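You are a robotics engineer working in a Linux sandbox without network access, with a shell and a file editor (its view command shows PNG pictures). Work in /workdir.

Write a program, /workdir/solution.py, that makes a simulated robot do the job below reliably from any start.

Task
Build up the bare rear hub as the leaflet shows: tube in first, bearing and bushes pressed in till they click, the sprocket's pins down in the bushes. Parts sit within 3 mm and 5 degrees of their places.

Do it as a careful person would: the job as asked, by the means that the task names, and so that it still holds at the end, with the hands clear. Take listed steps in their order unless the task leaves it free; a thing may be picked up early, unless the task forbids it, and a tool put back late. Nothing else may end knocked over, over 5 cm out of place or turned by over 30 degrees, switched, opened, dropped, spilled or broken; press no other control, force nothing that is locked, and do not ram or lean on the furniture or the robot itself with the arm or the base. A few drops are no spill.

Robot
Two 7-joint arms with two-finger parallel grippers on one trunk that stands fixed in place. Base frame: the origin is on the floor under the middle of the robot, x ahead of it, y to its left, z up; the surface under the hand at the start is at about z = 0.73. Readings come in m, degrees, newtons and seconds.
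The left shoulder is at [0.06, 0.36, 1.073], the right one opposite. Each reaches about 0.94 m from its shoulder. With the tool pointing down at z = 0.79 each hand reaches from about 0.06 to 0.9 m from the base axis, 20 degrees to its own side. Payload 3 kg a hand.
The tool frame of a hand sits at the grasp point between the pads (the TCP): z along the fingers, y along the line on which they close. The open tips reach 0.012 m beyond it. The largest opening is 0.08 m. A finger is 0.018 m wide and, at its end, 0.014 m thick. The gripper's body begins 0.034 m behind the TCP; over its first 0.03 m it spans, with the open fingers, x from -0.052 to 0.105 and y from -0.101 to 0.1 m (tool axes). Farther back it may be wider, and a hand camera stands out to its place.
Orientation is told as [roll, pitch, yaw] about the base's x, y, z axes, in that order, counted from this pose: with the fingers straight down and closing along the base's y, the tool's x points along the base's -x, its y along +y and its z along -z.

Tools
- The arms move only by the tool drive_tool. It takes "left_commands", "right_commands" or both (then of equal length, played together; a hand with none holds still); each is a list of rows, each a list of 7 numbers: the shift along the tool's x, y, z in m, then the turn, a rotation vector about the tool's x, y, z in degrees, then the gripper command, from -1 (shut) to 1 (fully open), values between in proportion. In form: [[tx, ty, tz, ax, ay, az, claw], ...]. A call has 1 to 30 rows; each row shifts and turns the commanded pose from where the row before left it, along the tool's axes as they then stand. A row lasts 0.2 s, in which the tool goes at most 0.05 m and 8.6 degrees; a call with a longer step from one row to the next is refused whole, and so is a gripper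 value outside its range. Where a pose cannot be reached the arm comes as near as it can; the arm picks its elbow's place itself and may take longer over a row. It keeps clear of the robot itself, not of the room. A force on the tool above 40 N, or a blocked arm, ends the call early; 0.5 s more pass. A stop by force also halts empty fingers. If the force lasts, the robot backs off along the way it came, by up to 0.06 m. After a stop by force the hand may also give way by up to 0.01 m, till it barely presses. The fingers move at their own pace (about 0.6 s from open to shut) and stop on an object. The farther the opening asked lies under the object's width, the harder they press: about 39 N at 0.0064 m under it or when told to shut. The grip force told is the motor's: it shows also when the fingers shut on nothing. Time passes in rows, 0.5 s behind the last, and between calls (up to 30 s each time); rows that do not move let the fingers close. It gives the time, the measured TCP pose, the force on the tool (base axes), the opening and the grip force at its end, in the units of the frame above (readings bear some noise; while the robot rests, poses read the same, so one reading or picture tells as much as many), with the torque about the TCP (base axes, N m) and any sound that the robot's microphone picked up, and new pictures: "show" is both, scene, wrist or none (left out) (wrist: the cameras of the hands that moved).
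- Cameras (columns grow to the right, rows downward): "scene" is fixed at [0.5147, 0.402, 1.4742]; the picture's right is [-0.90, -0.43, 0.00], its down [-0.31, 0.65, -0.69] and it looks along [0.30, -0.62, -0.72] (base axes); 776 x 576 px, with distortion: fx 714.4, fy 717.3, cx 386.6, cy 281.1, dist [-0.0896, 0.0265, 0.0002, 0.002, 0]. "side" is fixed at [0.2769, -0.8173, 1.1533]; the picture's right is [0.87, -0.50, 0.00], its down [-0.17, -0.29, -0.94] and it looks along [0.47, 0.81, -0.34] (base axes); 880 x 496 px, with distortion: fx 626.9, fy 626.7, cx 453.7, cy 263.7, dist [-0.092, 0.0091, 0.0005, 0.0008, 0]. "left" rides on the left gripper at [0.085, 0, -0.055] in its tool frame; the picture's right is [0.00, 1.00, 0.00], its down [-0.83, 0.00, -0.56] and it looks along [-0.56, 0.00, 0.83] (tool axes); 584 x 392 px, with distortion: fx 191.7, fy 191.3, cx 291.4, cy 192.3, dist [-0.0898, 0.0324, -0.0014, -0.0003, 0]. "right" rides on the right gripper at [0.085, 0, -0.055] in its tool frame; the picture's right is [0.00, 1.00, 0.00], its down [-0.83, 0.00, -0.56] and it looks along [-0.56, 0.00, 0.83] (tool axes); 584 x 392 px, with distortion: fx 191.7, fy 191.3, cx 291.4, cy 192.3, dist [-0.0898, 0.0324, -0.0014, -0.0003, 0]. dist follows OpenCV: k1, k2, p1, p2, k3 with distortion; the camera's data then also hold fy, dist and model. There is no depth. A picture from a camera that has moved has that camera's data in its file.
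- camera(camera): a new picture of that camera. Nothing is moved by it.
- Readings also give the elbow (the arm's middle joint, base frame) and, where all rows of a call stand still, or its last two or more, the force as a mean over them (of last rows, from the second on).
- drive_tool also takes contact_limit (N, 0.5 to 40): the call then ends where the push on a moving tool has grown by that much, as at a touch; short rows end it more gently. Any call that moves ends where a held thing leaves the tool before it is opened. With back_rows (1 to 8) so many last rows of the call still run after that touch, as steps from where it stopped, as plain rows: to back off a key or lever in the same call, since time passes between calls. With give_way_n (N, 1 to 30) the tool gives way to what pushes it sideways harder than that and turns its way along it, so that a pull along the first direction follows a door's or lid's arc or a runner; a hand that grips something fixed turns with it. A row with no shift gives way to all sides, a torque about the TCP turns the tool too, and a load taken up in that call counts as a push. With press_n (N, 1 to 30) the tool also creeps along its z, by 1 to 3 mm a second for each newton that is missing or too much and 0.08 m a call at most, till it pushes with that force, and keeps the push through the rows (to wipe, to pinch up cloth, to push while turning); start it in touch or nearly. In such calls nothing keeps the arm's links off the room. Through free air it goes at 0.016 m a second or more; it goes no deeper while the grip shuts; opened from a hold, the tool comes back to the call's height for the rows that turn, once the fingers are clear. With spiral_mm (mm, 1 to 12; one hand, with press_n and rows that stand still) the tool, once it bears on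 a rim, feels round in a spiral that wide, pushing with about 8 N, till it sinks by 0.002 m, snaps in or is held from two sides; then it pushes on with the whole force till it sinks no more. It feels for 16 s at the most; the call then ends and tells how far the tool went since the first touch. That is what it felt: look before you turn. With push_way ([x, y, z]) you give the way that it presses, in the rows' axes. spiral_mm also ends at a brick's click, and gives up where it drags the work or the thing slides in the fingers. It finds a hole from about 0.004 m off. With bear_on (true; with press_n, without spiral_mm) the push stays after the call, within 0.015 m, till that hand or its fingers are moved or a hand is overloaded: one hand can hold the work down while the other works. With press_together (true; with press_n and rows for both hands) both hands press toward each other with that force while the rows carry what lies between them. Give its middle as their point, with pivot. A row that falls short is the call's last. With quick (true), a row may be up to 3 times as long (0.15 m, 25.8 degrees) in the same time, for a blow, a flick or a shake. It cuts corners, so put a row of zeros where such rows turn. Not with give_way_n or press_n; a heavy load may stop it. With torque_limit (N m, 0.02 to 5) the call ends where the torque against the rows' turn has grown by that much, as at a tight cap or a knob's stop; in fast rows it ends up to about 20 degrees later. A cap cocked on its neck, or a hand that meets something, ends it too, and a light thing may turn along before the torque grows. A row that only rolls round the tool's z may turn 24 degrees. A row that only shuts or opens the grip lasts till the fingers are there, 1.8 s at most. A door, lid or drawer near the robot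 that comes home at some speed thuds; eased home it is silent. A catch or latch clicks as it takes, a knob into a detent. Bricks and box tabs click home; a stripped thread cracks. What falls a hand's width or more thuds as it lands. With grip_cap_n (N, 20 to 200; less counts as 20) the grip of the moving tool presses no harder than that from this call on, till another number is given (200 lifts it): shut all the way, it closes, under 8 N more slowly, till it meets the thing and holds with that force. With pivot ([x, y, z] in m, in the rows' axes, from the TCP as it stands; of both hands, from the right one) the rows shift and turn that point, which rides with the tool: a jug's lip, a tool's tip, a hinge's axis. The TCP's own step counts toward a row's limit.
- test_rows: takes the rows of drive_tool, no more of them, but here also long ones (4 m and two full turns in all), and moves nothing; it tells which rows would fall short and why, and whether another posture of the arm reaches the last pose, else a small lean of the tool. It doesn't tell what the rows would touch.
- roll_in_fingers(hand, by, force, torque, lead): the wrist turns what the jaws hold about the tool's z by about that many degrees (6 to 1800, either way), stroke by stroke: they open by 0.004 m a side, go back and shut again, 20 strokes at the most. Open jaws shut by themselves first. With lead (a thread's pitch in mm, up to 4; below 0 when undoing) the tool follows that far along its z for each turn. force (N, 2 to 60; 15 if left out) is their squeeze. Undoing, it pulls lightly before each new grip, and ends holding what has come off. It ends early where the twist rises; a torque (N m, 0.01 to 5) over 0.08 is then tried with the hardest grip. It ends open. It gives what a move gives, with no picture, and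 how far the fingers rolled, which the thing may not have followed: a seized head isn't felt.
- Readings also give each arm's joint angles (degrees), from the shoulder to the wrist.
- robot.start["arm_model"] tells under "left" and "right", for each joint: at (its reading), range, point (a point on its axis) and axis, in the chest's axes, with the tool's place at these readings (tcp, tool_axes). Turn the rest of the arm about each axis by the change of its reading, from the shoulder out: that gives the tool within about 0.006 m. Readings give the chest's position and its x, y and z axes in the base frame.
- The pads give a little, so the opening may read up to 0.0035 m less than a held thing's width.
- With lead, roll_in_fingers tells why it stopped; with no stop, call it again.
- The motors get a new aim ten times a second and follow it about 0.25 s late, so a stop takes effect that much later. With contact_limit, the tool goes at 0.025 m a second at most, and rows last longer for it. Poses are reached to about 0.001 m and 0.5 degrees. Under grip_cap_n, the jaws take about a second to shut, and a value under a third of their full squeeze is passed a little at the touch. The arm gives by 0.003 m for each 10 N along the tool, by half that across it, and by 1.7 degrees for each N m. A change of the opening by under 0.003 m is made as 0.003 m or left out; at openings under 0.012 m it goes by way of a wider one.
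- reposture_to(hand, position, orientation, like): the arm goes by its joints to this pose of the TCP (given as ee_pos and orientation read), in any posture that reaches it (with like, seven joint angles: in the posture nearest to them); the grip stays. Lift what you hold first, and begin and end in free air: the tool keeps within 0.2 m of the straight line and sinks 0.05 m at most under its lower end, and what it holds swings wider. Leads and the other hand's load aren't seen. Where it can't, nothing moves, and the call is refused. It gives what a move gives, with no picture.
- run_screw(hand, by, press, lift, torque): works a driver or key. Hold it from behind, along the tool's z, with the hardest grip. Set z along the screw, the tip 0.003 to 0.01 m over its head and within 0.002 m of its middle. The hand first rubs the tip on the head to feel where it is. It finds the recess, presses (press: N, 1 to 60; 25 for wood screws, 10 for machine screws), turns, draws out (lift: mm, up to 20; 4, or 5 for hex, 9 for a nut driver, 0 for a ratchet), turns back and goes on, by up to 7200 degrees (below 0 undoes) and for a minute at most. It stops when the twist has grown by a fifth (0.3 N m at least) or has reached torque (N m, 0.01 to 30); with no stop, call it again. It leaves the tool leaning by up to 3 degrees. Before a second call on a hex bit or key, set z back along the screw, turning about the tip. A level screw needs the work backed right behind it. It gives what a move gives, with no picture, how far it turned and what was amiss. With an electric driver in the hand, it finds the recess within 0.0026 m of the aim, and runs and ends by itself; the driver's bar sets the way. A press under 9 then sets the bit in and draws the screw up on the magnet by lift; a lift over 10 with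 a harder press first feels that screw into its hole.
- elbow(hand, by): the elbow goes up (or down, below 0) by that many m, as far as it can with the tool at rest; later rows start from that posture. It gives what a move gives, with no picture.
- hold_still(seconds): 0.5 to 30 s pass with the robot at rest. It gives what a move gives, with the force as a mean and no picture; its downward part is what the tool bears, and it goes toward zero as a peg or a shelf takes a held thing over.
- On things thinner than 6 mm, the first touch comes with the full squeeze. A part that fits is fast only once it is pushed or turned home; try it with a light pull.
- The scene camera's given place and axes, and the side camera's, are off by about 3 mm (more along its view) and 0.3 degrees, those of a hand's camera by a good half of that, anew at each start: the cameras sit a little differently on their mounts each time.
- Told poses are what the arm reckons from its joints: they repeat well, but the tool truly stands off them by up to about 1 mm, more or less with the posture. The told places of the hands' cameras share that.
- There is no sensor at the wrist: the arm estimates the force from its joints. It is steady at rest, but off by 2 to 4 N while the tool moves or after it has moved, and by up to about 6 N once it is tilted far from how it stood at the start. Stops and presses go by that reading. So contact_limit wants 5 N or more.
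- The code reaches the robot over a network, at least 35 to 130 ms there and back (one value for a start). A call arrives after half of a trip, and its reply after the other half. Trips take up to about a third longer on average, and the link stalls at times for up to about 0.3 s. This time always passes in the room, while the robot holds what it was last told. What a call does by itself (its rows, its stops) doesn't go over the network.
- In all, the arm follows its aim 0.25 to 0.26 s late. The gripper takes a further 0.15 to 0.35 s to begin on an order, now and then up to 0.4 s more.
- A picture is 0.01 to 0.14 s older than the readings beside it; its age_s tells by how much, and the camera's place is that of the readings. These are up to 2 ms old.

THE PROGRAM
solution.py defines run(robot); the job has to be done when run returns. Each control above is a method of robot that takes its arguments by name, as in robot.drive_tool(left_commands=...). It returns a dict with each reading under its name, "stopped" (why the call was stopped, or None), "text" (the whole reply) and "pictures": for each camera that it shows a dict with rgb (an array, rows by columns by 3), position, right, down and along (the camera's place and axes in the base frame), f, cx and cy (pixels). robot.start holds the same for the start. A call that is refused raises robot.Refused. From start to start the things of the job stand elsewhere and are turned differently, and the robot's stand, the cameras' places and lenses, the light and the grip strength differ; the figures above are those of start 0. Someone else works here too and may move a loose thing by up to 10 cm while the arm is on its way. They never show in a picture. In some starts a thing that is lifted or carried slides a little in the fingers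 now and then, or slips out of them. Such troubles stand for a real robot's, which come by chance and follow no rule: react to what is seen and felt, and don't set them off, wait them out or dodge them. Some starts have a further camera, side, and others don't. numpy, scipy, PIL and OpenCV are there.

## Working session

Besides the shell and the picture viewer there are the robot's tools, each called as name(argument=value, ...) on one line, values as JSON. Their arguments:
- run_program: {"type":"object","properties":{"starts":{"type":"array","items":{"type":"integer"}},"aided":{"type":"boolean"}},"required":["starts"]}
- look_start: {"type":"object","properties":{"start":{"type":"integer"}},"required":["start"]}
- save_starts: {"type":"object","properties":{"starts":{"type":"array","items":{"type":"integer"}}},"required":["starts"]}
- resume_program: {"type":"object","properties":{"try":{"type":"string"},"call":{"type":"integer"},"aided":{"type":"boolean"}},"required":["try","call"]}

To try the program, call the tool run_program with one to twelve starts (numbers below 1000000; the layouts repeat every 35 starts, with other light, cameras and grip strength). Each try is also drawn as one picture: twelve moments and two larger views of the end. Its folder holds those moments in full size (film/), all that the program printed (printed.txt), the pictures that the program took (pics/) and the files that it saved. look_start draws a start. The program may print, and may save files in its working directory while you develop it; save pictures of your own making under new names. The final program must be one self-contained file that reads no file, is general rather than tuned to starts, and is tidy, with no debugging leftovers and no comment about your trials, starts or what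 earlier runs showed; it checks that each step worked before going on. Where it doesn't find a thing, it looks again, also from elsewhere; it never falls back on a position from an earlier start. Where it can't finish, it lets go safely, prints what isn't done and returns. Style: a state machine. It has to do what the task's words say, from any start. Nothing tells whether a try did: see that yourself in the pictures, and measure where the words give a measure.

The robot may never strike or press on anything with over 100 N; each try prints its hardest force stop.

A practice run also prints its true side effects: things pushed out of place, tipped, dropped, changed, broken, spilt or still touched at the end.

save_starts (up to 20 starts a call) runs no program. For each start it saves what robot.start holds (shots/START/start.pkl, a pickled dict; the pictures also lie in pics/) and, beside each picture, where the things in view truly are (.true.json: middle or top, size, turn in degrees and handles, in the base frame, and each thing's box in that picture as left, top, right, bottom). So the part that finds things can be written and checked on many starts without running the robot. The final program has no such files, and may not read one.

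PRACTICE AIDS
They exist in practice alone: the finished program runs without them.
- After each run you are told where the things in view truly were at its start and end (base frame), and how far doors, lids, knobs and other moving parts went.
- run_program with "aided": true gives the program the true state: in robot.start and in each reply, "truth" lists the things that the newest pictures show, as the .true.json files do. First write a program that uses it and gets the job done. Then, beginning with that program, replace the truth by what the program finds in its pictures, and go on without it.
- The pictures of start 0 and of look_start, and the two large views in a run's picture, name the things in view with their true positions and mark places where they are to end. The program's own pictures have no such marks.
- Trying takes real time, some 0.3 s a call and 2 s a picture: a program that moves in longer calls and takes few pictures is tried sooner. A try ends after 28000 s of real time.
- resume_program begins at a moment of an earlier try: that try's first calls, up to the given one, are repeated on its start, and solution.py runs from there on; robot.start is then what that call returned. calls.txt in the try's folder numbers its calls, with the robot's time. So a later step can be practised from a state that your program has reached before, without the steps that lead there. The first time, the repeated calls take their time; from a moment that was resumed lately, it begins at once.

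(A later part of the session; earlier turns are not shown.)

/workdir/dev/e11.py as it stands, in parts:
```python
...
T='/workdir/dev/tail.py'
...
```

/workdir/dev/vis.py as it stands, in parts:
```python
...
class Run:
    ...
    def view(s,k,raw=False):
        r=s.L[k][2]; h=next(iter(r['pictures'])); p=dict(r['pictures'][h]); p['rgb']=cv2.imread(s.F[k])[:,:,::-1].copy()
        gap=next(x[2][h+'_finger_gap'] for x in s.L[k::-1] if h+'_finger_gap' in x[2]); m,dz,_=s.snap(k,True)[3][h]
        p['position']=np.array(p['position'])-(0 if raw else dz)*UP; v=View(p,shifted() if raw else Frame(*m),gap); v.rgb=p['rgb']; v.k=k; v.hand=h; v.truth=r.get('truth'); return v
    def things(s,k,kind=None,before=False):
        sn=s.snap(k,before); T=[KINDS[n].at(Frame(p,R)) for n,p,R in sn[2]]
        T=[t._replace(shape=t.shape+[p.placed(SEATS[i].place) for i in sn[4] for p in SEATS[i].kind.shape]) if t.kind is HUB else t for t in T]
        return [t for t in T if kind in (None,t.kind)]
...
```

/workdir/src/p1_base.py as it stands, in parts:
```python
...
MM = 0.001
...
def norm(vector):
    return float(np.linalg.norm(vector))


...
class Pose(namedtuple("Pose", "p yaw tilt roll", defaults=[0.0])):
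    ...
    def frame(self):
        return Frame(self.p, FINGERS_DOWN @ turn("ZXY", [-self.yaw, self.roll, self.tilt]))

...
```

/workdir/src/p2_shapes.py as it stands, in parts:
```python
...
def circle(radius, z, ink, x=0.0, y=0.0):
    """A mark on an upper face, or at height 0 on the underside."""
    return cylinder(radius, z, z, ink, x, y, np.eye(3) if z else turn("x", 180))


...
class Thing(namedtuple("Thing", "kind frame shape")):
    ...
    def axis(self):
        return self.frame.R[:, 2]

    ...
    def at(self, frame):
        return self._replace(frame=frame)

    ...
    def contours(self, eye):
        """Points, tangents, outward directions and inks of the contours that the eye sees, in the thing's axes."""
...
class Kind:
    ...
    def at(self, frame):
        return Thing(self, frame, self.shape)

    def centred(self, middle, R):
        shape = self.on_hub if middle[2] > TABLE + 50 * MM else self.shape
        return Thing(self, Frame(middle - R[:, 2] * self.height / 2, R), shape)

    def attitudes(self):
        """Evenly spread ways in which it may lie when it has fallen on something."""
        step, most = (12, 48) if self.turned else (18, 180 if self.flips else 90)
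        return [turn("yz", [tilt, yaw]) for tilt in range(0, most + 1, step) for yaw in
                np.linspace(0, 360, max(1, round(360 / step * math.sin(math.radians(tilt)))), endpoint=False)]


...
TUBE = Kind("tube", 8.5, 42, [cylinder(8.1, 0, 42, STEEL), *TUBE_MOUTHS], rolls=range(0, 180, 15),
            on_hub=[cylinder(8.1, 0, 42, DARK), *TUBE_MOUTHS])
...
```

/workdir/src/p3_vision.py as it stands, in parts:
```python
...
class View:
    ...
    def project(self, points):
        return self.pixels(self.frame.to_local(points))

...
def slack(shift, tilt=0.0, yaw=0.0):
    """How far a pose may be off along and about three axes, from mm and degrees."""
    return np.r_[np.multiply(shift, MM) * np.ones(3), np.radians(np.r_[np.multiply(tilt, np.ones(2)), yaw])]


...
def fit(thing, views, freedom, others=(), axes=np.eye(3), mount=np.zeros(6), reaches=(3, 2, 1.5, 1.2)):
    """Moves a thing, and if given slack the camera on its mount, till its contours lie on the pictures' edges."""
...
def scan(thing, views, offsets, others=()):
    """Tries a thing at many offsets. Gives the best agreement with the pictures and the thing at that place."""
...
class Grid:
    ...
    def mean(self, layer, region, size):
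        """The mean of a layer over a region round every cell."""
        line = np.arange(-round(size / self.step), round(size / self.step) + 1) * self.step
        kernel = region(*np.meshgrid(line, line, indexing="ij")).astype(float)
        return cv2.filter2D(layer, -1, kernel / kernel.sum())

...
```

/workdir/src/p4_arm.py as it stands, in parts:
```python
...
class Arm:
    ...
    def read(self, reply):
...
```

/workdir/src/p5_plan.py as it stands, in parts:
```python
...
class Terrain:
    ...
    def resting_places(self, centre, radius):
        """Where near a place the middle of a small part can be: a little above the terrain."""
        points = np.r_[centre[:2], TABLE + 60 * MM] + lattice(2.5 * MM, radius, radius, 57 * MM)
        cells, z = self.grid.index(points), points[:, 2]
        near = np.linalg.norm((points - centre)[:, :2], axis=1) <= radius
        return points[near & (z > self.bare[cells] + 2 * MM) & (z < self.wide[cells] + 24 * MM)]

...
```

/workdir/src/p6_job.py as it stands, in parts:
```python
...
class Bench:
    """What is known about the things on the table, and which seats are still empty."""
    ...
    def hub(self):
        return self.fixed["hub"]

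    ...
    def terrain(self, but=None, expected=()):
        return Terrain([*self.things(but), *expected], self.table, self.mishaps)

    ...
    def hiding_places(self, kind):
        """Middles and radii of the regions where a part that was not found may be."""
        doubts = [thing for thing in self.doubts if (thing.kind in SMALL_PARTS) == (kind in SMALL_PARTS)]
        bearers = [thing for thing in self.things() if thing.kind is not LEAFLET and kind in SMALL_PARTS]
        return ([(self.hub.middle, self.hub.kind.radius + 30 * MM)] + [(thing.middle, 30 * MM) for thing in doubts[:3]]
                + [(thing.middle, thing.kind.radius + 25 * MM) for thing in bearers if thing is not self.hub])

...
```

run_program(starts=[224,225,226,227,228,229,230,231,232,233,234])

```text
start 224: the program ran to its end; ended at 764 s after 390 calls; force stops 0; side effects: none; picture: runs/027_start224/film.png
truly, at the start (base frame, m): bare rear hub middle [0.75, 0.003, 0.774], turned -177.0 degrees; black bearing spacer tube middle [0.668, 0.281, 0.751], turned -101.0 degrees; rear sprocket middle [0.606, -0.212, 0.749], turned 32.0 degrees; axle collar middle [0.625, -0.055, 0.742], turned -77.0 degrees; sealed wheel bearing middle [0.727, 0.224, 0.735], turned -131.0 degrees; rubber cush bush middle [0.846, 0.167, 0.744], turned -133.0 degrees; rubber cush bush middle [0.681, 0.151, 0.744], turned 88.0 degrees; rubber cush bush middle [0.623, 0.135, 0.744], turned 37.0 degrees; rubber cush bush middle [0.846, 0.254, 0.744], turned 19.0 degrees; collar block middle [0.775, -0.17, 0.737], turned -90.0 degrees
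truly, at the end (base frame, m): bare rear hub middle [0.749, 0.004, 0.774], turned -177.0 degrees; black bearing spacer tube middle [0.748, 0.004, 0.79], turned -150.0 degrees; rear sprocket middle [0.749, 0.004, 0.801], turned 93.0 degrees; axle collar middle [0.749, 0.004, 0.825], turned -92.0 degrees; sealed wheel bearing middle [0.749, 0.004, 0.816], turned 180.0 degrees; rubber cush bush middle [0.776, 0.033, 0.784], turned -88.0 degrees; rubber cush bush middle [0.719, 0.031, 0.784], turned -151.0 degrees; rubber cush bush middle [0.779, -0.023, 0.784], turned -38.0 degrees; rubber cush bush middle [0.722, -0.026, 0.784], turned -112.0 degrees
Setback: the tube slipped out of the fingers.
Setback: the tube slipped out of the fingers.
Setback: the tube had to be shoved.
Setback: the bearing slipped out of the fingers.
Setback: the bush is not where it was.
The hub is built up.

start 225: the program ran to its end; ended at 660 s after 350 calls; force stops 0; side effects: none; picture: runs/027_start225/film.png
truly, at the start (base frame, m): bare rear hub middle [0.792, 0.031, 0.774], turned -89.0 degrees; black bearing spacer tube middle [0.841, 0.176, 0.751], turned -68.0 degrees; rear sprocket middle [0.627, -0.106, 0.749], turned -2.0 degrees; axle collar middle [0.805, -0.096, 0.742], turned 69.0 degrees; sealed wheel bearing middle [0.595, 0.249, 0.735], turned 38.0 degrees; rubber cush bush middle [0.633, 0.072, 0.744], turned 174.0 degrees; rubber cush bush middle [0.709, 0.172, 0.744], turned -175.0 degrees; rubber cush bush middle [0.666, 0.251, 0.744], turned -1.0 degrees; rubber cush bush middle [0.596, 0.147, 0.744], turned 134.0 degrees; collar block middle [0.775, -0.17, 0.737], turned -90.0 degrees; rear hub leaflet middle [0.984, 0.0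, 0.863], turned -90.0 degrees
truly, at the end (base frame, m): bare rear hub middle [0.791, 0.032, 0.774], turned -89.0 degrees; black bearing spacer tube middle [0.791, 0.032, 0.79], turned -85.0 degrees; rear sprocket middle [0.791, 0.032, 0.801], turned 1.0 degrees; axle collar middle [0.791, 0.032, 0.825], turned 9.0 degrees; sealed wheel bearing middle [0.791, 0.032, 0.816], turned -108.0 degrees; rubber cush bush middle [0.819, 0.06, 0.784], turned 174.0 degrees; rubber cush bush middle [0.763, 0.003, 0.784], turned -144.0 degrees; rubber cush bush middle [0.82, 0.004, 0.784], turned -121.0 degrees; rubber cush bush middle [0.762, 0.059, 0.784], turned -90.0 degrees
Setback: the bearing is not where it was.
Setback: the sprocket slipped out of the fingers.
Setback: the sprocket slipped out of the fingers.
The hub is built up.

start 226: the program ran to its end; ended at 525 s after 306 calls; force stops 0; side effects: none; picture: runs/027_start226/film.png
truly, at the start (base frame, m): bare rear hub middle [0.784, -0.001, 0.774], turned -93.0 degrees; black bearing spacer tube middle [0.594, 0.035, 0.751], turned 89.0 degrees; rear sprocket middle [0.611, -0.094, 0.749], turned -176.0 degrees; axle collar middle [0.841, -0.193, 0.742], turned -2.0 degrees; sealed wheel bearing middle [0.828, 0.216, 0.735], turned -9.0 degrees; rubber cush bush middle [0.673, -0.21, 0.744], turned -144.0 degrees; rubber cush bush middle [0.768, -0.149, 0.744], turned -172.0 degrees; rubber cush bush middle [0.674, 0.157, 0.744], turned -117.0 degrees; rubber cush bush middle [0.597, 0.166, 0.744], turned -65.0 degrees; collar block middle [0.775, -0.27, 0.737], turned -90.0 degrees; blue plastic tray middle [0.76, 0.445, 0.745], turned -90.0 degrees
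truly, at the end (base frame, m): bare rear hub middle [0.783, -0.001, 0.774], turned -93.0 degrees; black bearing spacer tube middle [0.783, -0.001, 0.79], turned 43.0 degrees; rear sprocket middle [0.782, -0.001, 0.801], turned -93.0 degrees; axle collar middle [0.783, 0.0, 0.825], turned 13.0 degrees; sealed wheel bearing middle [0.783, -0.001, 0.816], turned -172.0 degrees; rubber cush bush middle [0.809, -0.031, 0.784], turned -132.0 degrees; rubber cush bush middle [0.812, 0.026, 0.784], turned -82.0 degrees; rubber cush bush middle [0.756, 0.029, 0.784], turned -162.0 degrees; rubber cush bush middle [0.753, -0.028, 0.784], turned -86.0 degrees; blue plastic tray middle [0.76, 0.445, 0.745], turned -90.0 degrees
Setback: the bearing slipped out of the fingers.
The hub is built up.

start 227: the program ran to its end; ended at 476 s after 288 calls; force stops 0; side effects: none; picture: runs/027_start227/film.png
truly, at the start (base frame, m): bare rear hub middle [0.78, -0.05, 0.774], turned -90.0 degrees; black bearing spacer tube middle [0.808, 0.061, 0.751], turned -161.0 degrees; rear sprocket middle [0.638, -0.235, 0.749], turned 84.0 degrees; axle collar middle [0.728, 0.136, 0.742], turned 146.0 degrees; sealed wheel bearing middle [0.615, 0.027, 0.735], turned 57.0 degrees; rubber cush bush middle [0.577, -0.059, 0.744], turned 23.0 degrees; rubber cush bush middle [0.777, 0.207, 0.744], turned 13.0 degrees; rubber cush bush middle [0.673, -0.086, 0.744], turned -14.0 degrees; rubber cush bush middle [0.84, 0.232, 0.744], turned -152.0 degrees; collar block middle [0.775, -0.22, 0.737], turned -90.0 degrees
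truly, at the end (base frame, m): bare rear hub middle [0.78, -0.05, 0.774], turned -90.0 degrees; black bearing spacer tube middle [0.78, -0.05, 0.79], turned 140.0 degrees; rear sprocket middle [0.78, -0.05, 0.801], turned -180.0 degrees; axle collar middle [0.78, -0.05, 0.825], turned 116.0 degrees; sealed wheel bearing middle [0.78, -0.05, 0.816], turned 18.0 degrees; rubber cush bush middle [0.808, -0.022, 0.784], turned 98.0 degrees; rubber cush bush middle [0.751, -0.022, 0.784], turned -2.0 degrees; rubber cush bush middle [0.808, -0.078, 0.784], turned -45.0 degrees; rubber cush bush middle [0.751, -0.078, 0.784], turned -122.0 degrees; blue plastic tray middle [0.76, 0.495, 0.745], turned -90.0 degrees
The hub is built up.

start 228: the program ran to its end; ended at 475 s after 289 calls; force stops 0; side effects: none; picture: runs/027_start228/film.png
truly, at the start (base frame, m): bare rear hub middle [0.76, -0.12, 0.774], turned -84.0 degrees; black bearing spacer tube middle [0.813, 0.083, 0.751], turned -160.0 degrees; rear sprocket middle [0.627, -0.319, 0.749], turned 89.0 degrees; axle collar middle [0.587, -0.207, 0.742], turned -86.0 degrees; sealed wheel bearing middle [0.713, 0.028, 0.735], turned -47.0 degrees; rubber cush bush middle [0.601, -0.132, 0.744], turned 117.0 degrees; rubber cush bush middle [0.847, 0.002, 0.744], turned 143.0 degrees; rubber cush bush middle [0.661, 0.071, 0.744], turned 178.0 degrees; rubber cush bush middle [0.566, 0.003, 0.744], turned 5.0 degrees; collar block middle [0.775, -0.27, 0.737], turned -90.0 degrees; blue plastic tray middle [0.76, 0.445, 0.745], turned -90.0 degrees
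truly, at the end (base frame, m): bare rear hub middle [0.759, -0.12, 0.774], turned -84.0 degrees; black bearing spacer tube middle [0.759, -0.12, 0.79], turned 168.0 degrees; rear sprocket middle [0.758, -0.12, 0.801], turned -174.0 degrees; axle collar middle [0.758, -0.12, 0.825], turned -12.0 degrees; sealed wheel bearing middle [0.759, -0.12, 0.816], turned -152.0 degrees; rubber cush bush middle [0.728, -0.095, 0.784], turned 117.0 degrees; rubber cush bush middle [0.79, -0.146, 0.784], turned 82.0 degrees; rubber cush bush middle [0.733, -0.151, 0.784], turned 28.0 degrees; rubber cush bush middle [0.784, -0.089, 0.784], turned -145.0 degrees; blue plastic tray middle [0.76, 0.445, 0.745], turned -90.0 degrees
The hub is built up.

start 229: the program ran to its end; ended at 583 s after 327 calls; force stops 0; side effects: none; picture: runs/027_start229/film.png
truly, at the start (base frame, m): bare rear hub middle [0.725, 0.069, 0.774], turned -158.0 degrees; black bearing spacer tube middle [0.897, 0.295, 0.751], turned -5.0 degrees; rear sprocket middle [0.629, -0.166, 0.749], turned 41.0 degrees; axle collar middle [0.844, -0.124, 0.742], turned 66.0 degrees; sealed wheel bearing middle [0.692, 0.264, 0.735], turned -18.0 degrees; rubber cush bush middle [0.707, 0.332, 0.744], turned -11.0 degrees; rubber cush bush middle [0.618, 0.209, 0.744], turned 106.0 degrees; rubber cush bush middle [0.753, 0.217, 0.744], turned -155.0 degrees; rubber cush bush middle [0.584, 0.034, 0.744], turned -76.0 degrees; collar block middle [0.775, -0.12, 0.737], turned -90.0 degrees
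truly, at the end (base frame, m): bare rear hub middle [0.724, 0.07, 0.774], turned -158.0 degrees; black bearing spacer tube middle [0.724, 0.069, 0.79], turned -9.0 degrees; rear sprocket middle [0.724, 0.07, 0.801], turned 112.0 degrees; axle collar middle [0.724, 0.069, 0.825], turned 91.0 degrees; sealed wheel bearing middle [0.724, 0.07, 0.816], turned -93.0 degrees; rubber cush bush middle [0.687, 0.085, 0.784], turned 109.0 degrees; rubber cush bush middle [0.708, 0.033, 0.784], turned -74.0 degrees; rubber cush bush middle [0.761, 0.054, 0.784], turned 145.0 degrees; rubber cush bush middle [0.74, 0.106, 0.784], turned -1.0 degrees
Setback: the tube has shifted in the fingers.
Setback: the sprocket is not where it was.
Setback: the sprocket slipped out of the fingers.
The hub is built up.

start 230: the program ran to its end; ended at 511 s after 299 calls; force stops 0; side effects: none; picture: runs/027_start230/film.png
truly, at the start (base frame, m): bare rear hub middle [0.691, 0.091, 0.774], turned 31.0 degrees; black bearing spacer tube middle [0.73, 0.226, 0.751], turned -131.0 degrees; rear sprocket middle [0.517, -0.003, 0.749], turned -130.0 degrees; axle collar middle [0.667, -0.151, 0.742], turned -45.0 degrees; sealed wheel bearing middle [0.631, -0.045, 0.735], turned -135.0 degrees; rubber cush bush middle [0.733, -0.048, 0.744], turned 11.0 degrees; rubber cush bush middle [0.828, 0.238, 0.744], turned -123.0 degrees; rubber cush bush middle [0.858, 0.07, 0.744], turned 52.0 degrees; rubber cush bush middle [0.839, 0.008, 0.744], turned 120.0 degrees; collar block middle [0.605, -0.138, 0.737], turned -135.0 degrees; rear hub leaflet middle [0.872, -0.165, 0.863], turned -135.0 degrees
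truly, at the end (base frame, m): bare rear hub middle [0.691, 0.091, 0.774], turned 31.0 degrees; black bearing spacer tube middle [0.691, 0.091, 0.79], turned 179.0 degrees; rear sprocket middle [0.691, 0.09, 0.801], turned -149.0 degrees; axle collar middle [0.691, 0.09, 0.825], turned -30.0 degrees; sealed wheel bearing middle [0.691, 0.091, 0.816], turned -165.0 degrees; rubber cush bush middle [0.681, 0.052, 0.784], turned 116.0 degrees; rubber cush bush middle [0.73, 0.081, 0.784], turned -138.0 degrees; rubber cush bush middle [0.652, 0.1, 0.784], turned -127.0 degrees; rubber cush bush middle [0.701, 0.129, 0.784], turned -119.0 degrees; collar block middle [0.605, -0.138, 0.737], turned -135.0 degrees
Setback: the bush slipped out of the fingers.
The hub is built up.

start 231: the program ran to its end; ended at 560 s after 308 calls; force stops 0; side effects: none; picture: runs/027_start231/film.png
truly, at the start (base frame, m): bare rear hub middle [0.788, 0.029, 0.774], turned -85.0 degrees; black bearing spacer tube middle [0.734, 0.165, 0.751], turned -60.0 degrees; rear sprocket middle [0.583, -0.131, 0.749], turned -149.0 degrees; axle collar middle [0.837, -0.084, 0.742], turned -17.0 degrees; sealed wheel bearing middle [0.782, 0.34, 0.735], turned -45.0 degrees; rubber cush bush middle [0.609, 0.129, 0.744], turned 145.0 degrees; rubber cush bush middle [0.624, 0.046, 0.744], turned -173.0 degrees; rubber cush bush middle [0.564, 0.332, 0.744], turned 26.0 degrees; rubber cush bush middle [0.611, 0.233, 0.744], turned 126.0 degrees; collar block middle [0.775, -0.12, 0.737], turned -90.0 degrees
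truly, at the end (base frame, m): bare rear hub middle [0.767, 0.06, 0.774], turned -85.0 degrees; black bearing spacer tube middle [0.767, 0.06, 0.79], turned -88.0 degrees; rear sprocket middle [0.766, 0.061, 0.801], turned -175.0 degrees; axle collar middle [0.766, 0.06, 0.825], turned 29.0 degrees; sealed wheel bearing middle [0.767, 0.06, 0.816], turned -120.0 degrees; rubber cush bush middle [0.736, 0.086, 0.784], turned 100.0 degrees; rubber cush bush middle [0.741, 0.03, 0.784], turned -158.0 degrees; rubber cush bush middle [0.797, 0.034, 0.784], turned -139.0 degrees; rubber cush bush middle [0.793, 0.091, 0.784], turned 96.0 degrees
Setback: the right hand cannot take the collar.
Setback: the hub had to be drawn aside.
The hub is built up.

start 232: the program ran to its end; ended at 491 s after 288 calls; force stops 0; side effects: none; picture: runs/027_start232/film.png
truly, at the start (base frame, m): bare rear hub middle [0.759, -0.18, 0.774], turned -89.0 degrees; black bearing spacer tube middle [0.751, -0.05, 0.751], turned 152.0 degrees; rear sprocket middle [0.591, -0.192, 0.749], turned -93.0 degrees; axle collar middle [0.667, -0.396, 0.742], turned 148.0 degrees; sealed wheel bearing middle [0.776, 0.012, 0.735], turned 105.0 degrees; rubber cush bush middle [0.602, 0.113, 0.744], turned -10.0 degrees; rubber cush bush middle [0.674, -0.032, 0.744], turned 0.0 degrees; rubber cush bush middle [0.659, -0.329, 0.744], turned 167.0 degrees; rubber cush bush middle [0.797, 0.121, 0.744], turned 70.0 degrees; blue plastic tray middle [0.76, 0.395, 0.745], turned -90.0 degrees; collar block middle [0.775, -0.32, 0.737], turned -90.0 degrees
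truly, at the end (base frame, m): bare rear hub middle [0.758, -0.18, 0.774], turned -89.0 degrees; black bearing spacer tube middle [0.758, -0.18, 0.79], turned 167.0 degrees; rear sprocket middle [0.759, -0.18, 0.801], turned 1.0 degrees; axle collar middle [0.759, -0.18, 0.825], turned -136.0 degrees; sealed wheel bearing middle [0.758, -0.18, 0.816], turned 75.0 degrees; rubber cush bush middle [0.787, -0.208, 0.784], turned -69.0 degrees; rubber cush bush middle [0.731, -0.209, 0.784], turned -119.0 degrees; rubber cush bush middle [0.786, -0.151, 0.784], turned 47.0 degrees; rubber cush bush middle [0.73, -0.152, 0.784], turned 25.0 degrees; blue plastic tray middle [0.76, 0.395, 0.745], turned -90.0 degrees
The hub is built up.

start 233: the program ran to its end; ended at 438 s after 273 calls; force stops 1, the hardest at 40 N; side effects: none; picture: runs/027_start233/film.png
truly, at the start (base frame, m): bare rear hub middle [0.786, -0.011, 0.774], turned -95.0 degrees; black bearing spacer tube middle [0.588, 0.033, 0.751], turned 85.0 degrees; rear sprocket middle [0.619, -0.224, 0.749], turned 173.0 degrees; axle collar middle [0.703, 0.116, 0.742], turned -88.0 degrees; sealed wheel bearing middle [0.851, 0.214, 0.735], turned -162.0 degrees; rubber cush bush middle [0.627, 0.113, 0.744], turned -46.0 degrees; rubber cush bush middle [0.644, -0.105, 0.744], turned 169.0 degrees; rubber cush bush middle [0.757, 0.159, 0.744], turned 105.0 degrees; rubber cush bush middle [0.674, 0.184, 0.744], turned -35.0 degrees; collar block middle [0.775, -0.22, 0.737], turned -90.0 degrees
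truly, at the end (base frame, m): bare rear hub middle [0.785, -0.011, 0.774], turned -95.0 degrees; black bearing spacer tube middle [0.785, -0.01, 0.79], turned 25.0 degrees; rear sprocket middle [0.785, -0.011, 0.801], turned 175.0 degrees; axle collar middle [0.785, -0.01, 0.825], turned 167.0 degrees; sealed wheel bearing middle [0.785, -0.011, 0.816], turned -178.0 degrees; rubber cush bush middle [0.759, 0.02, 0.784], turned -105.0 degrees; rubber cush bush middle [0.816, 0.015, 0.784], turned -177.0 degrees; rubber cush bush middle [0.754, -0.037, 0.784], turned 120.0 degrees; rubber cush bush middle [0.811, -0.041, 0.784], turned -125.0 degrees; blue plastic tray middle [0.76, 0.495, 0.745], turned -90.0 degrees
The hub is built up.

start 234: the program ran to its end; ended at 751 s after 390 calls; force stops 0; side effects: none; picture: runs/027_start234/film.png
truly, at the start (base frame, m): bare rear hub middle [0.767, -0.092, 0.774], turned 88.0 degrees; black bearing spacer tube middle [0.674, 0.116, 0.751], turned 22.0 degrees; rear sprocket middle [0.644, -0.281, 0.749], turned 64.0 degrees; axle collar middle [0.784, -0.202, 0.742], turned -65.0 degrees; sealed wheel bearing middle [0.642, 0.034, 0.735], turned 32.0 degrees; rubber cush bush middle [0.597, -0.046, 0.744], turned 161.0 degrees; rubber cush bush middle [0.757, 0.14, 0.744], turned 177.0 degrees; rubber cush bush middle [0.597, 0.098, 0.744], turned -126.0 degrees; rubber cush bush middle [0.657, -0.123, 0.744], turned 138.0 degrees; collar block middle [0.775, -0.27, 0.737], turned -90.0 degrees
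truly, at the end (base frame, m): bare rear hub middle [0.766, -0.092, 0.774], turned 88.0 degrees; black bearing spacer tube middle [0.766, -0.092, 0.79], turned -47.0 degrees; rear sprocket middle [0.766, -0.091, 0.801], turned 178.0 degrees; axle collar middle [0.766, -0.091, 0.825], turned 174.0 degrees; sealed wheel bearing middle [0.766, -0.092, 0.816], turned -22.0 degrees; rubber cush bush middle [0.795, -0.064, 0.784], turned -43.0 degrees; rubber cush bush middle [0.739, -0.062, 0.784], turned 145.0 degrees; rubber cush bush middle [0.794, -0.121, 0.784], turned 175.0 degrees; rubber cush bush middle [0.737, -0.119, 0.784], turned 19.0 degrees; blue plastic tray middle [0.76, 0.445, 0.745], turned -90.0 degrees
Setback: the bush slipped out of the fingers.
Setback: the bush slipped out of the fingers.
Setback: the bush had to be set down.
Setback: the sprocket slipped out of the fingers.
The hub is built up.
```

```bash
cd /workdir; grep -v -E "^[0-9]+ [0-9.]+ s (drive_tool|camera|reposture_to|elbow)$" runs/027_start233/calls.txt | head; cat runs/027_start233/printed.txt; ls runs/027_start233/pics | grep png | tr '\n' ' '; ls runs/027_start233/film; sed -n 1,5p runs/027_start233/calls.txt
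```

```text
The hub is built up.
000_left.png 000_right.png 000_scene.png 000_side.png 007_right.png 010_right.png 014_left.png 016_left.png 019_left.png 021_left.png 024_left.png 026_left.png 030_left.png 033_left.png 039_left.png 043_left.png 046_left.png 053_left.png 057_left.png 061_left.png 065_left.png 070_left.png 074_left.png 077_left.png 084_left.png 090_left.png 102_left.png 106_left.png 109_left.png 114_left.png 118_left.png 121_left.png 127_left.png 131_left.png 142_left.png 146_left.png 149_left.png 154_left.png 157_left.png 160_left.png 166_left.png 170_left.png 181_left.png 185_left.png 188_left.png 192_left.png 196_left.png 199_left.png 204_left.png 209_left.png 220_left.png 223_left.png 226_left.png 231_left.png 234_left.png 237_left.png 243_left.png 247_left.png 258_left.png 261_left.png 264_left.png 268_left.png 272_left.png 275_left.png 280_left.png 284_left.png 288_left.png 291_left.png 295_left.png 298_left.png 301_left.png 307_left.png 311_left.png 00_0s.png
01_24s.png
02_61s.png
03_83s.png
04_107s.png
05_128s.png
06_160s.png
07_192s.png
08_246s.png
09_306s.png
10_359s.png
11_438s.png
1 5.6 s drive_tool
2 7.3 s reposture_to
3 12.9 s drive_tool
4 15.8 s drive_tool
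5 15.9 s camera
```

View /workdir/runs/027_start233/film.png

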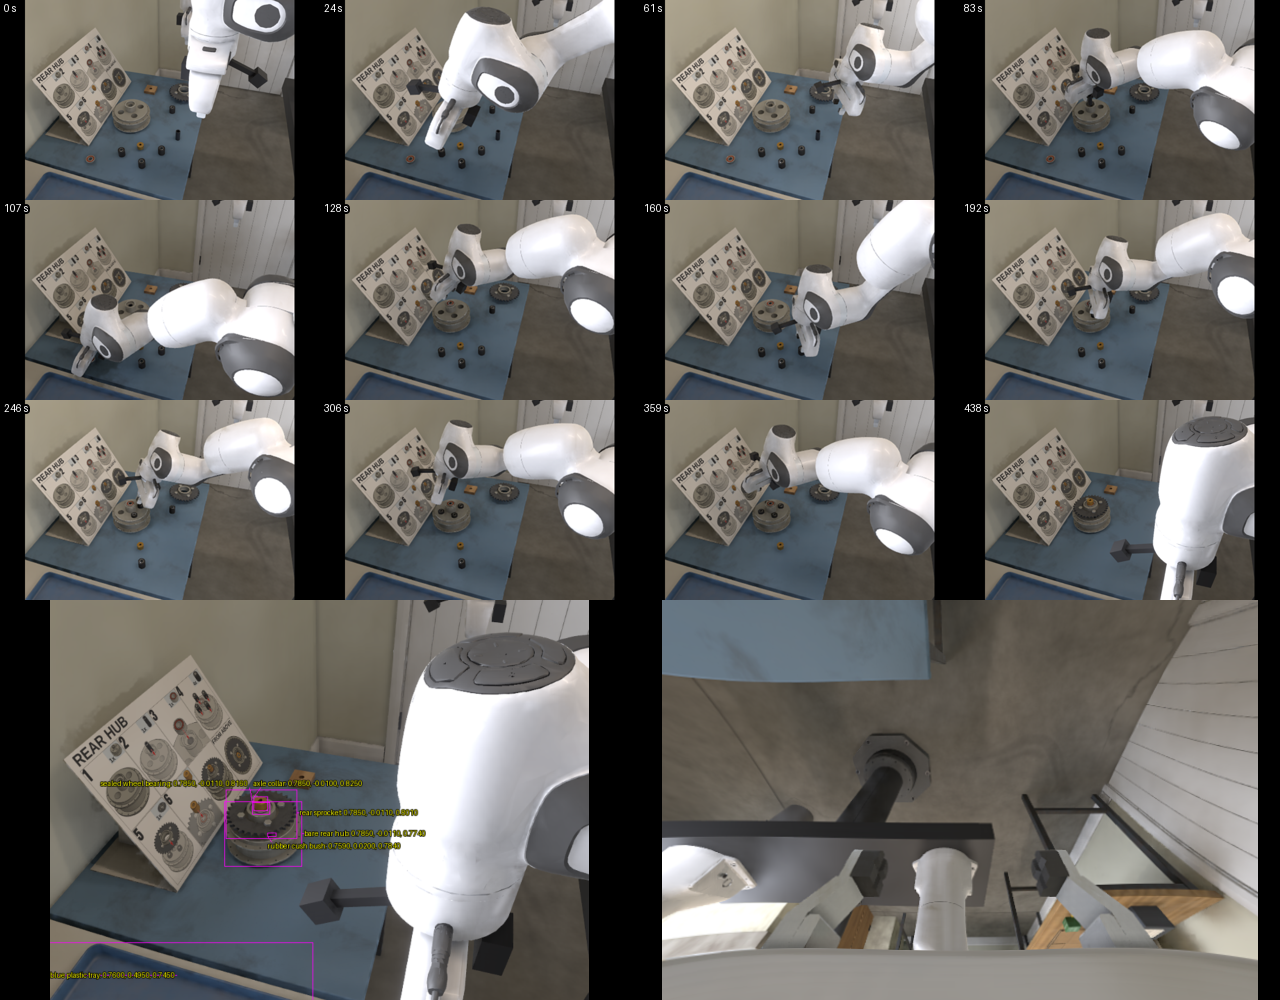

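```bash
cd /workdir/dev && cat vis.py | head -60 && cat > t_134b.py <<'E'
from vis import *
exec(''.join(open(f).read() for f in sorted(glob.glob('/workdir/src/p[4-6]*.py'))))
r=Run('024_start134'); V=[r.view(k) for k in sorted(r.F) if k<=75][-3:]; T=r.things(60)
B=Bench(); B.table[:]=1; B.fixed={'leaflet':T[0],'hub':B.assembly.at(T[1].frame)}; B.loose=[t for t in T[2:] if t.kind is not TUBE]
c,rad=B.hiding_places(TUBE)[0]; places=B.terrain().resting_places(c,rad); print(B.hub.frame.p, len(places))
true=np.array([775,-114,824])*MM
print('nearest place',np.linalg.norm(places-true,axis=1).min())
others=B.things()
near=places[np.linalg.norm(places-true,axis=1)<6*MM]
sc=[scan(TUBE.centred(true,R),V,near-true) for R in TUBE.attitudes()]
for s,t in sorted(sc,key=lambda s:-s[0])[:5]:
    m=fit(fit(t,V,slack(5,10,10),others,reaches=(4,3,2)).thing,V,slack(5,10,10),others)
    print(round(s,2),t.middle*1000,t.axis,'->',round(m.quality,2),m.thing.middle*1000,m.thing.axis)
best=sorted(sc,key=lambda s:-s[0])[0][1]
m=fit(fit(best,V,slack(5,10,10),others,reaches=(4,3,2)).thing,V,slack(5,10,10),others)
ims=[]
for v in V:
    im=cv2.imread(glob.glob(f'/workdir/runs/024_start134/pics/*')[0]) if 0 else None
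    g=np.clip(v.light*1.5,0,255).astype(np.uint8); u=v.project(true).astype(int)
    im=cv2.cvtColor(cv2.resize(g,None,fx=5,fy=5,interpolation=cv2.INTER_CUBIC),cv2.COLOR_GRAY2BGR)
    for p in v.contours(m.thing,others)[1]: cv2.circle(im,tuple(((p+.5)*5).astype(int)),1,(0,255,255),-1)
    ims.append(im[max(0,u[1]*5-220):u[1]*5+220,u[0]*5-220:u[0]*5+220][:440,:440])
cv2.imwrite('o.png',np.hstack([cv2.resize(i,(440,440)) for i in ims]))
blocks = np.unique(np.floor(places / (30 * MM)), axis=0, return_inverse=True)[1].ravel()
groups=[places[blocks == k] for k in np.unique(blocks)]
sc=sorted((scan(TUBE.centred(g.mean(0), R), V, g - g.mean(0)) for g in groups for R in TUBE.attitudes()),key=lambda s:-s[0])
for s,t in sc[:14]: print(round(s,2),(t.middle*1000).round(),t.axis.round(2), round(scan(t,V,np.zeros((1,3)),others)[0],2))
E
python t_134b.py
```

```text
import sys,glob,pickle,time,types,os; sys.path.insert(0,'/workdir/dev')
os.environ['OMP_NUM_THREADS']='1'
exec(''.join(open(f).read() for f in sorted(glob.glob('/workdir/src/p[1-3]*.py'))))
np.set_printoptions(precision=1,suppress=True,linewidth=200)
def views_of(run,sel=None,mounts=None):
    L=pickle.load(open(run+'/log.pkl','rb')); V=[]; hands={h:types.SimpleNamespace(gap=.08,mount_error=shifted(),name=h) for h in HANDS}
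    for k,(n,kw,r) in enumerate(L):
        if not isinstance(r,dict): continue
        for h in HANDS:
            if h+'_finger_gap' in r: hands[h].gap=r[h+'_finger_gap']
            if k and h in r.get('pictures',{}) and (sel is None or k in sel):
                v=View(r['pictures'][h],(mounts or {}).get(h,shifted()),hands[h].gap); v.rgb=r['pictures'][h]['rgb']; v.k=k; v.hand=h; v.truth=r.get('truth'); V.append(v)
    return V,L
def draw(v,things,sc=2,crop=None,others=()):
    im=cv2.resize(v.rgb[:,:,::-1],None,fx=sc,fy=sc,interpolation=cv2.INTER_CUBIC)
    for t in things:
        for p in v.contours(t,others)[1]: cv2.circle(im,tuple(((p+.5)*sc-.5).round().astype(int).tolist()),1 if sc>2 else 0,(0,0,255) if sc>2 else (0,255,255),-1)
    if crop is not None:
        c=np.clip((v.project(things[0].middle)).astype(int),crop,v.size-crop)*sc; im=im[c[1]-crop*sc:c[1]+crop*sc,c[0]-crop*sc:c[0]+crop*sc]
    cv2.putText(im,str(v.k),(3,14),0,.5,(0,255,0)); return im
def tile(ims,n,f='dev/t.png'):
    ims=list(ims)
    while len(ims)%n: ims.append(ims[0]*0)
    cv2.imwrite(f,np.vstack([np.hstack(ims[k:k+n]) for k in range(0,len(ims),n)]))
NAME={'hub':'hub','tube':'tube','sprocket':'sprocket','collar':'collar','bearing':'bearing','bush':'bush','block':'block','leaflet':'leaflet'}
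def terr(t,tr):
    c=[np.array(x['centre']) for x in tr if x['name'].split()[-1]==t.kind.name]
    if not c: return None
    return min(((t.middle-x)*1000 for x in c),key=norm)
import json
def pview(f,hand,gap=.08):
    d=json.load(open(f+'.json')); d['rgb']=cv2.imread(f+'.png')[:,:,::-1].copy(); v=View(d,hand.mount_error,gap); v.rgb=d['rgb']; v.k=os.path.basename(f)[:3]; return v
def radii(t,V,others=()):
    out=[]
    for i,p in enumerate(t.shape):
        if p.ink is None: continue
        sh=[p]+[Prism(*q.recipe[:3],None,*q.recipe[4:]) for q in t.shape if q is not p and q.solid]; tt=t._replace(shape=sh); d=[];n=0
        for v in V:
            pts,uv,nn,ok=v.edges(tt,2,others); n+=len(ok)
            if len(ok): w=tt.frame.to_world(pts); d+=list((((uv-v.project(w))*nn).sum(1)*v.frame.to_local(w)[:,2]/v.focal[0]*1000)[ok])
        if d: out.append('r%.1f/z%d:%+.2f~%.2f(%d%%)'%(np.linalg.norm((p.recipe[0][0]+p.recipe[0][1])/2),p.recipe[2],np.median(d),np.median(abs(d-np.median(d)))*1.5,100*len(d)/n))
    return ' '.join(out)
KINDS={k.name:k for k in (HUB,SPROCKET,TUBE,BEARING,BUSH,COLLAR,BLOCK,LEAFLET)}
class Run:
    def __init__(s,name):
        s.d=f'/workdir/runs/{name}'; s.L=pickle.load(open(s.d+'/log.pkl','rb')); s.S=pickle.load(open(s.d+'/snaps.pkl','rb'))
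        s.F=dict(zip([k for k,x in enumerate(s.L) if k and x[2].get('pictures')],sorted((f for f in glob.glob(s.d+'/pics/*.png') if '/000_' not in f),key=lambda f:int(os.path.basename(f).split('_')[0]))))
    def snap(s,k,before=False):
        i=next((i for i,x in enumerate(s.S) if x[1]>=k),len(s.S)-1); return s.S[i-before]
    def view(s,k,raw=False):
        r=s.L[k][2]; h=next(iter(r['pictures'])); p=dict(r['pictures'][h]); p['rgb']=cv2.imread(s.F[k])[:,:,::-1].copy()
        gap=next(x[2][h+'_finger_gap'] for x in s.L[k::-1] if h+'_finger_gap' in x[2]); m,dz,_=s.snap(k,True)[3][h]
        p['position']=np.array(p['position'])-(0 if raw else dz)*UP; v=View(p,shifted() if raw else Frame(*m),gap); v.rgb=p['rgb']; v.k=k; v.hand=h; v.truth=r.get('truth'); return v
    def things(s,k,kind=None,before=False):
        sn=s.snap(k,before); T=[KINDS[n].at(Frame(p,R)) for n,p,R in sn[2]]
        T=[t._replace(shape=t.shape+[p.placed(SEATS[i].place) for i in sn[4] for p in SEATS[i].kind.shape]) if t.kind is HUB else t for t in T]
        return [t for t in T if kind in (None,t.kind)]
    def load(s,k,h,before=False):
        n,p,R=s.snap(k,before)[3][h][2]; return KINDS[n].at(Frame(p,R))
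def zoom(v,things,at=None,half=40,sc=5,others=(),gain=1.0):
[ 0.8 -0.1  0.7] 69955
nearest place 0.0011569782993427024
0.48 [ 772.  -116.1  822.5] [ 0.5 -0.8  0.3] -> 0.45 [ 774.1 -115.1  824.5] [ 0.4 -0.9  0.3]
0.4 [ 777.  -113.6  825. ] [ 0.2 -0.9  0.3] -> 0.36 [ 776.  -114.1  824. ] [ 0.3 -0.9  0.3]
0.4 [ 777.  -116.1  820. ] [ 0.3 -0.7  0.6] -> 0.47 [ 774.3 -115.   824.4] [ 0.4 -0.9  0.3]
0.36 [ 779.5 -116.1  822.5] [-0.  -0.8  0.6] -> 0.33 [ 778.1 -114.   822.8] [ 0.2 -0.9  0.4]
0.36 [ 772.  -118.6  822.5] [ 0.6 -0.6  0.6] -> 0.35 [ 772.7 -117.   823.5] [ 0.5 -0.7  0.4]
0.49 [800. -84. 805.] [-0.  -0.6  0.8] 0.43
0.49 [ 772. -116.  822.] [ 0.5 -0.8  0.3] 0.52
0.43 [802. -79. 792.] [-0.1 -0.3  0.9] 0.3
0.42 [ 795. -131.  802.] [-0.5  0.3  0.8] 0.36
0.42 [792. -84. 798.] [-0.6 -0.6  0.6] 0.47
0.41 [ 795. -131.  805.] [-0.6  0.   0.8] 0.46
0.41 [680. -79. 765.] [ 0.6 -0.6  0.6] 0.33
0.41 [ 775. -116.  820.] [ 0.3 -0.8  0.6] 0.51
0.4 [ 777. -114.  825.] [ 0.2 -0.9  0.3] 0.44
0.4 [745. -86. 802.] [-0.  -0.6  0.8] 0.37
0.4 [750. -89. 800.] [ 0.6 -0.6  0.6] 0.59
0.39 [ 845. -179.  738.] [0.6 0.  0.8] 0.33
0.39 [750. -81. 800.] [0.6 0.  0.8] 0.39
0.38 [805. -79. 808.] [ 0.1 -0.3  0.9] 0.36
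```

View /workdir/dev/o.png

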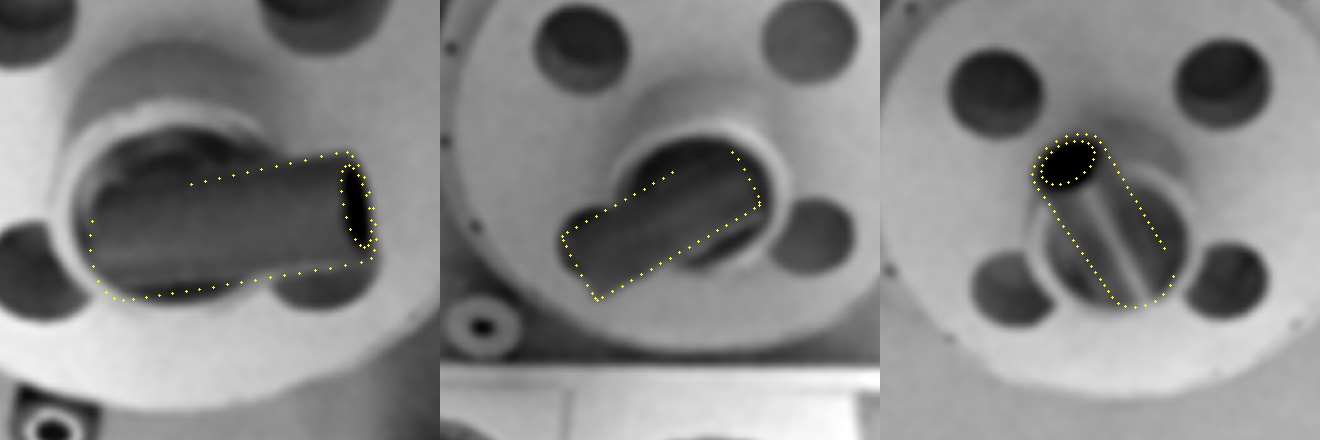

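```bash
cd /workdir && cat dev/tail.py | cut -c1-200 | head -90; sed -n 50,66p runs/024_start134/calls.txt; head -30 runs/024_start134/printed.txt | cut -c1-200
```

```text
# ---- development only
import pickle, time, traceback, sys
class _Rec:
    def __init__(s, robot):
        s._r = robot; s.log = [('start', {}, robot.start)]; s.start = robot.start; s.Refused = robot.Refused
        s.t0 = time.time(); s.truth = robot.start.get('truth')
    def __getattr__(s, n):
        f = getattr(s._r, n)
        def g(**kw):
            if time.time() - s.t0 > 3600: raise RuntimeError('dev time cap')
            r = f(**kw); s.log.append((n, kw, r))
            if r.get('truth'): s.truth = r['truth']
            if n == 'drive_tool':
                h = 'left' if 'left_commands' in kw else 'right'
                o = {k: v for k, v in kw.items() if 'commands' not in k and k != 'push_way'}
                extra = [l for l in r['text'].splitlines() if 'heard' in l or 'spiral' in l or 'felt' in l]
                if o or r['stopped'] or extra:
                    _d('    #%d' % (len(s.log) - 1), h[0], len(kw[h + '_commands']), o, np.array(r[h + '_ee_pos']) * 1000, 'F', r[h + '_ft_force'], 'g', r[h + '_finger_gap'], (r['stopped'] or '')[:70]
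            elif n != 'camera': _d('    #%d' % (len(s.log) - 1), n, r[kw['hand'] + '_joint angles'])
            return r
        return g
_f = open('diag.txt', 'w')
np.set_printoptions(precision=1, suppress=True, linewidth=200)
def _d(*a):
    print(*a, file=_f, flush=True)
def _err(t):
    c = [x for x in (_R.truth or []) if x['name'].split()[-1] == t.kind.name]
    if not c: return ''
    x = min(c, key=lambda x: norm(t.middle - x['centre']))
    return 'err%s tilt%s' % ((t.middle - x['centre']) * 1000, x.get('tilt'))
_fit = fit
def fit(thing, views, *a, **k):
    m = _fit(thing, views, *a, **k); c = sys._getframe(1).f_code.co_name
    if c in ('grasp', 'find_in_seat', 'engage'):
        t = m.thing; l = t.at(views[-1].tool.inverse() @ t.frame)
        _d('    #%d fit' % (len(_R.log) - 1), c, t.kind.name, 'q%.2f' % m.quality, _err(t), *(('load', l.frame.p * 1000, 'up%.1f' % upright_tilt(l)) if c == 'grasp' else ()))
    return m
_fis = Bench.find_in_seat
def _fis2(b, seat, views):
    t = _fis(b, seat, views)
    if seat.kind is TUBE: _d('    #%d seat tube' % (len(_R.log) - 1), t and _err(t))
    return t
Bench.find_in_seat = _fis2
_fif = find_in_fingers
def find_in_fingers(held, view, others):
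    m = _fif(held, view, others); t = m.thing; l = t.at(view.tool.inverse() @ t.frame)
    _d('    #%d cl' % (len(_R.log) - 1), t.kind.name, 'q%.2f' % m.quality, _err(t), *(('MOVED', l.frame.p * 1000, 'up%.1f' % upright_tilt(l)) if t is not held else ()))
    return m
_fs = find_stray
def find_stray(kind, views, places, others):
    t0 = time.time(); m = _fs(kind, views, places, others)
    _d('    #%d stray' % (len(_R.log) - 1), kind.name, 'q%.2f' % m.quality, m.thing.middle * 1000, 'tilt%.0f' % math.degrees(math.acos(np.clip(m.thing.axis[2], -1, 1))), _err(m.thing), 'n%d t%d' % (le
    return m
_recognise = recognise
def recognise(things, views, *a, **k):
    m = _recognise(things, views, *a, **k); c = sys._getframe(1).f_code.co_name
    if c in ('relocate', 'relocate_hub') or c == 'check_neighbours' and m.quality < .5:
        _d('    #%d' % (len(_R.log) - 1), c, m.thing.kind.name, 'q%.2f' % m.quality, m.thing.middle * 1000, _err(m.thing), *([len(v.contours(m.thing, a[1])[0]) for v in views] if c == 'relocate_hub' e
    return m
_run = run
def run(robot):
    global _R
    _R = _Rec(robot); t0 = time.time(); snaps = []
    def wrap(name):
        f = getattr(Job, name)
        def g(job):
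            t = job.transfer
            _d('%s #%d t%d' % (name, len(_R.log) - 1, time.time() - t0), job.arm.name if job.arm else '',
               *((t.part.kind.name, t.part.middle * 1000, 'c%.1f y%.0f t%.0f r%.0f room%.0f' % (t.cost, t.pick.yaw, t.pick.tilt, t.pick.roll, t.room * 1000), t.seat and t.seat.place.p * 1000) if t and
               *(('reach%.1f y%.0f t%.0f' % (job.reach * 1000, job.arm.pose.yaw, job.arm.pose.tilt),) if name == 'insert' else ()))
            try: return f(job)
            finally:
                if name == 'survey': _d('   ', *['%s%s' % (t.kind.name[:3], (t.middle * 1000).round()) for t in job.bench.things()], 'missing', [k.name for k in job.bench.missing])
                snaps.append((name, len(_R.log) - 1, [(t.kind.name, t.frame.p, t.frame.R) for t in job.bench.things()],
                              {a.name: (tuple(a.mount_error), 0.0, a.load and (a.load.kind.name, *a.load.frame)) for a in job.arms}, [i for i, s in enumerate(SEATS) if not any(s is o for o in job.benc
        setattr(Job, name, g)
    for name in STATE_NAMES: wrap(name)
    _ns = Job.note_setback
    def ns(job, reason): _d('  !!', reason); _ns(job, reason)
    Job.note_setback = ns
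    if DROPS:
        rng = np.random.default_rng(int(robot.start['pictures']['left']['rgb'].sum()) % 100000); done = []
        _carry = Job.carry
        def carry(job):
            a = job.arm; k = a.load.kind
            if done.count(k) < 1 and rng.random() < DROPS.get(k.name, 0):
                done.append(k); seat, pose = job.plan_seating(job.bench.next_seats())
                if pose:
50 144.7 s camera
51 145.8 s drive_tool
52 148.7 s drive_tool
53 150.1 s drive_tool
54 150.1 s camera
55 152.6 s drive_tool
56 154.7 s drive_tool
57 156.3 s drive_tool
58 157.4 s drive_tool
59 160.5 s drive_tool
60 160.6 s camera
61 163.1 s drive_tool
62 164.4 s reposture_to
63 164.5 s camera
64 167.7 s drive_tool
65 170.3 s drive_tool
66 170.4 s camera
Setback: the hub is not where it was.
Setback: test drop.
Setback: the search for the tube was in vain.
Setback: the tube is not in sight.
Setback: the search for the tube was in vain.
Setback: the tube is not in sight.
Setback: the search for the tube was in vain.
Setback: the tube is not in sight.
Setback: the search for the tube was in vain.
Setback: the tube is not in sight.
Setback: the search for the tube was in vain.
Not done: tube, bearing, bush, bush, bush, bush, sprocket, collar.
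```

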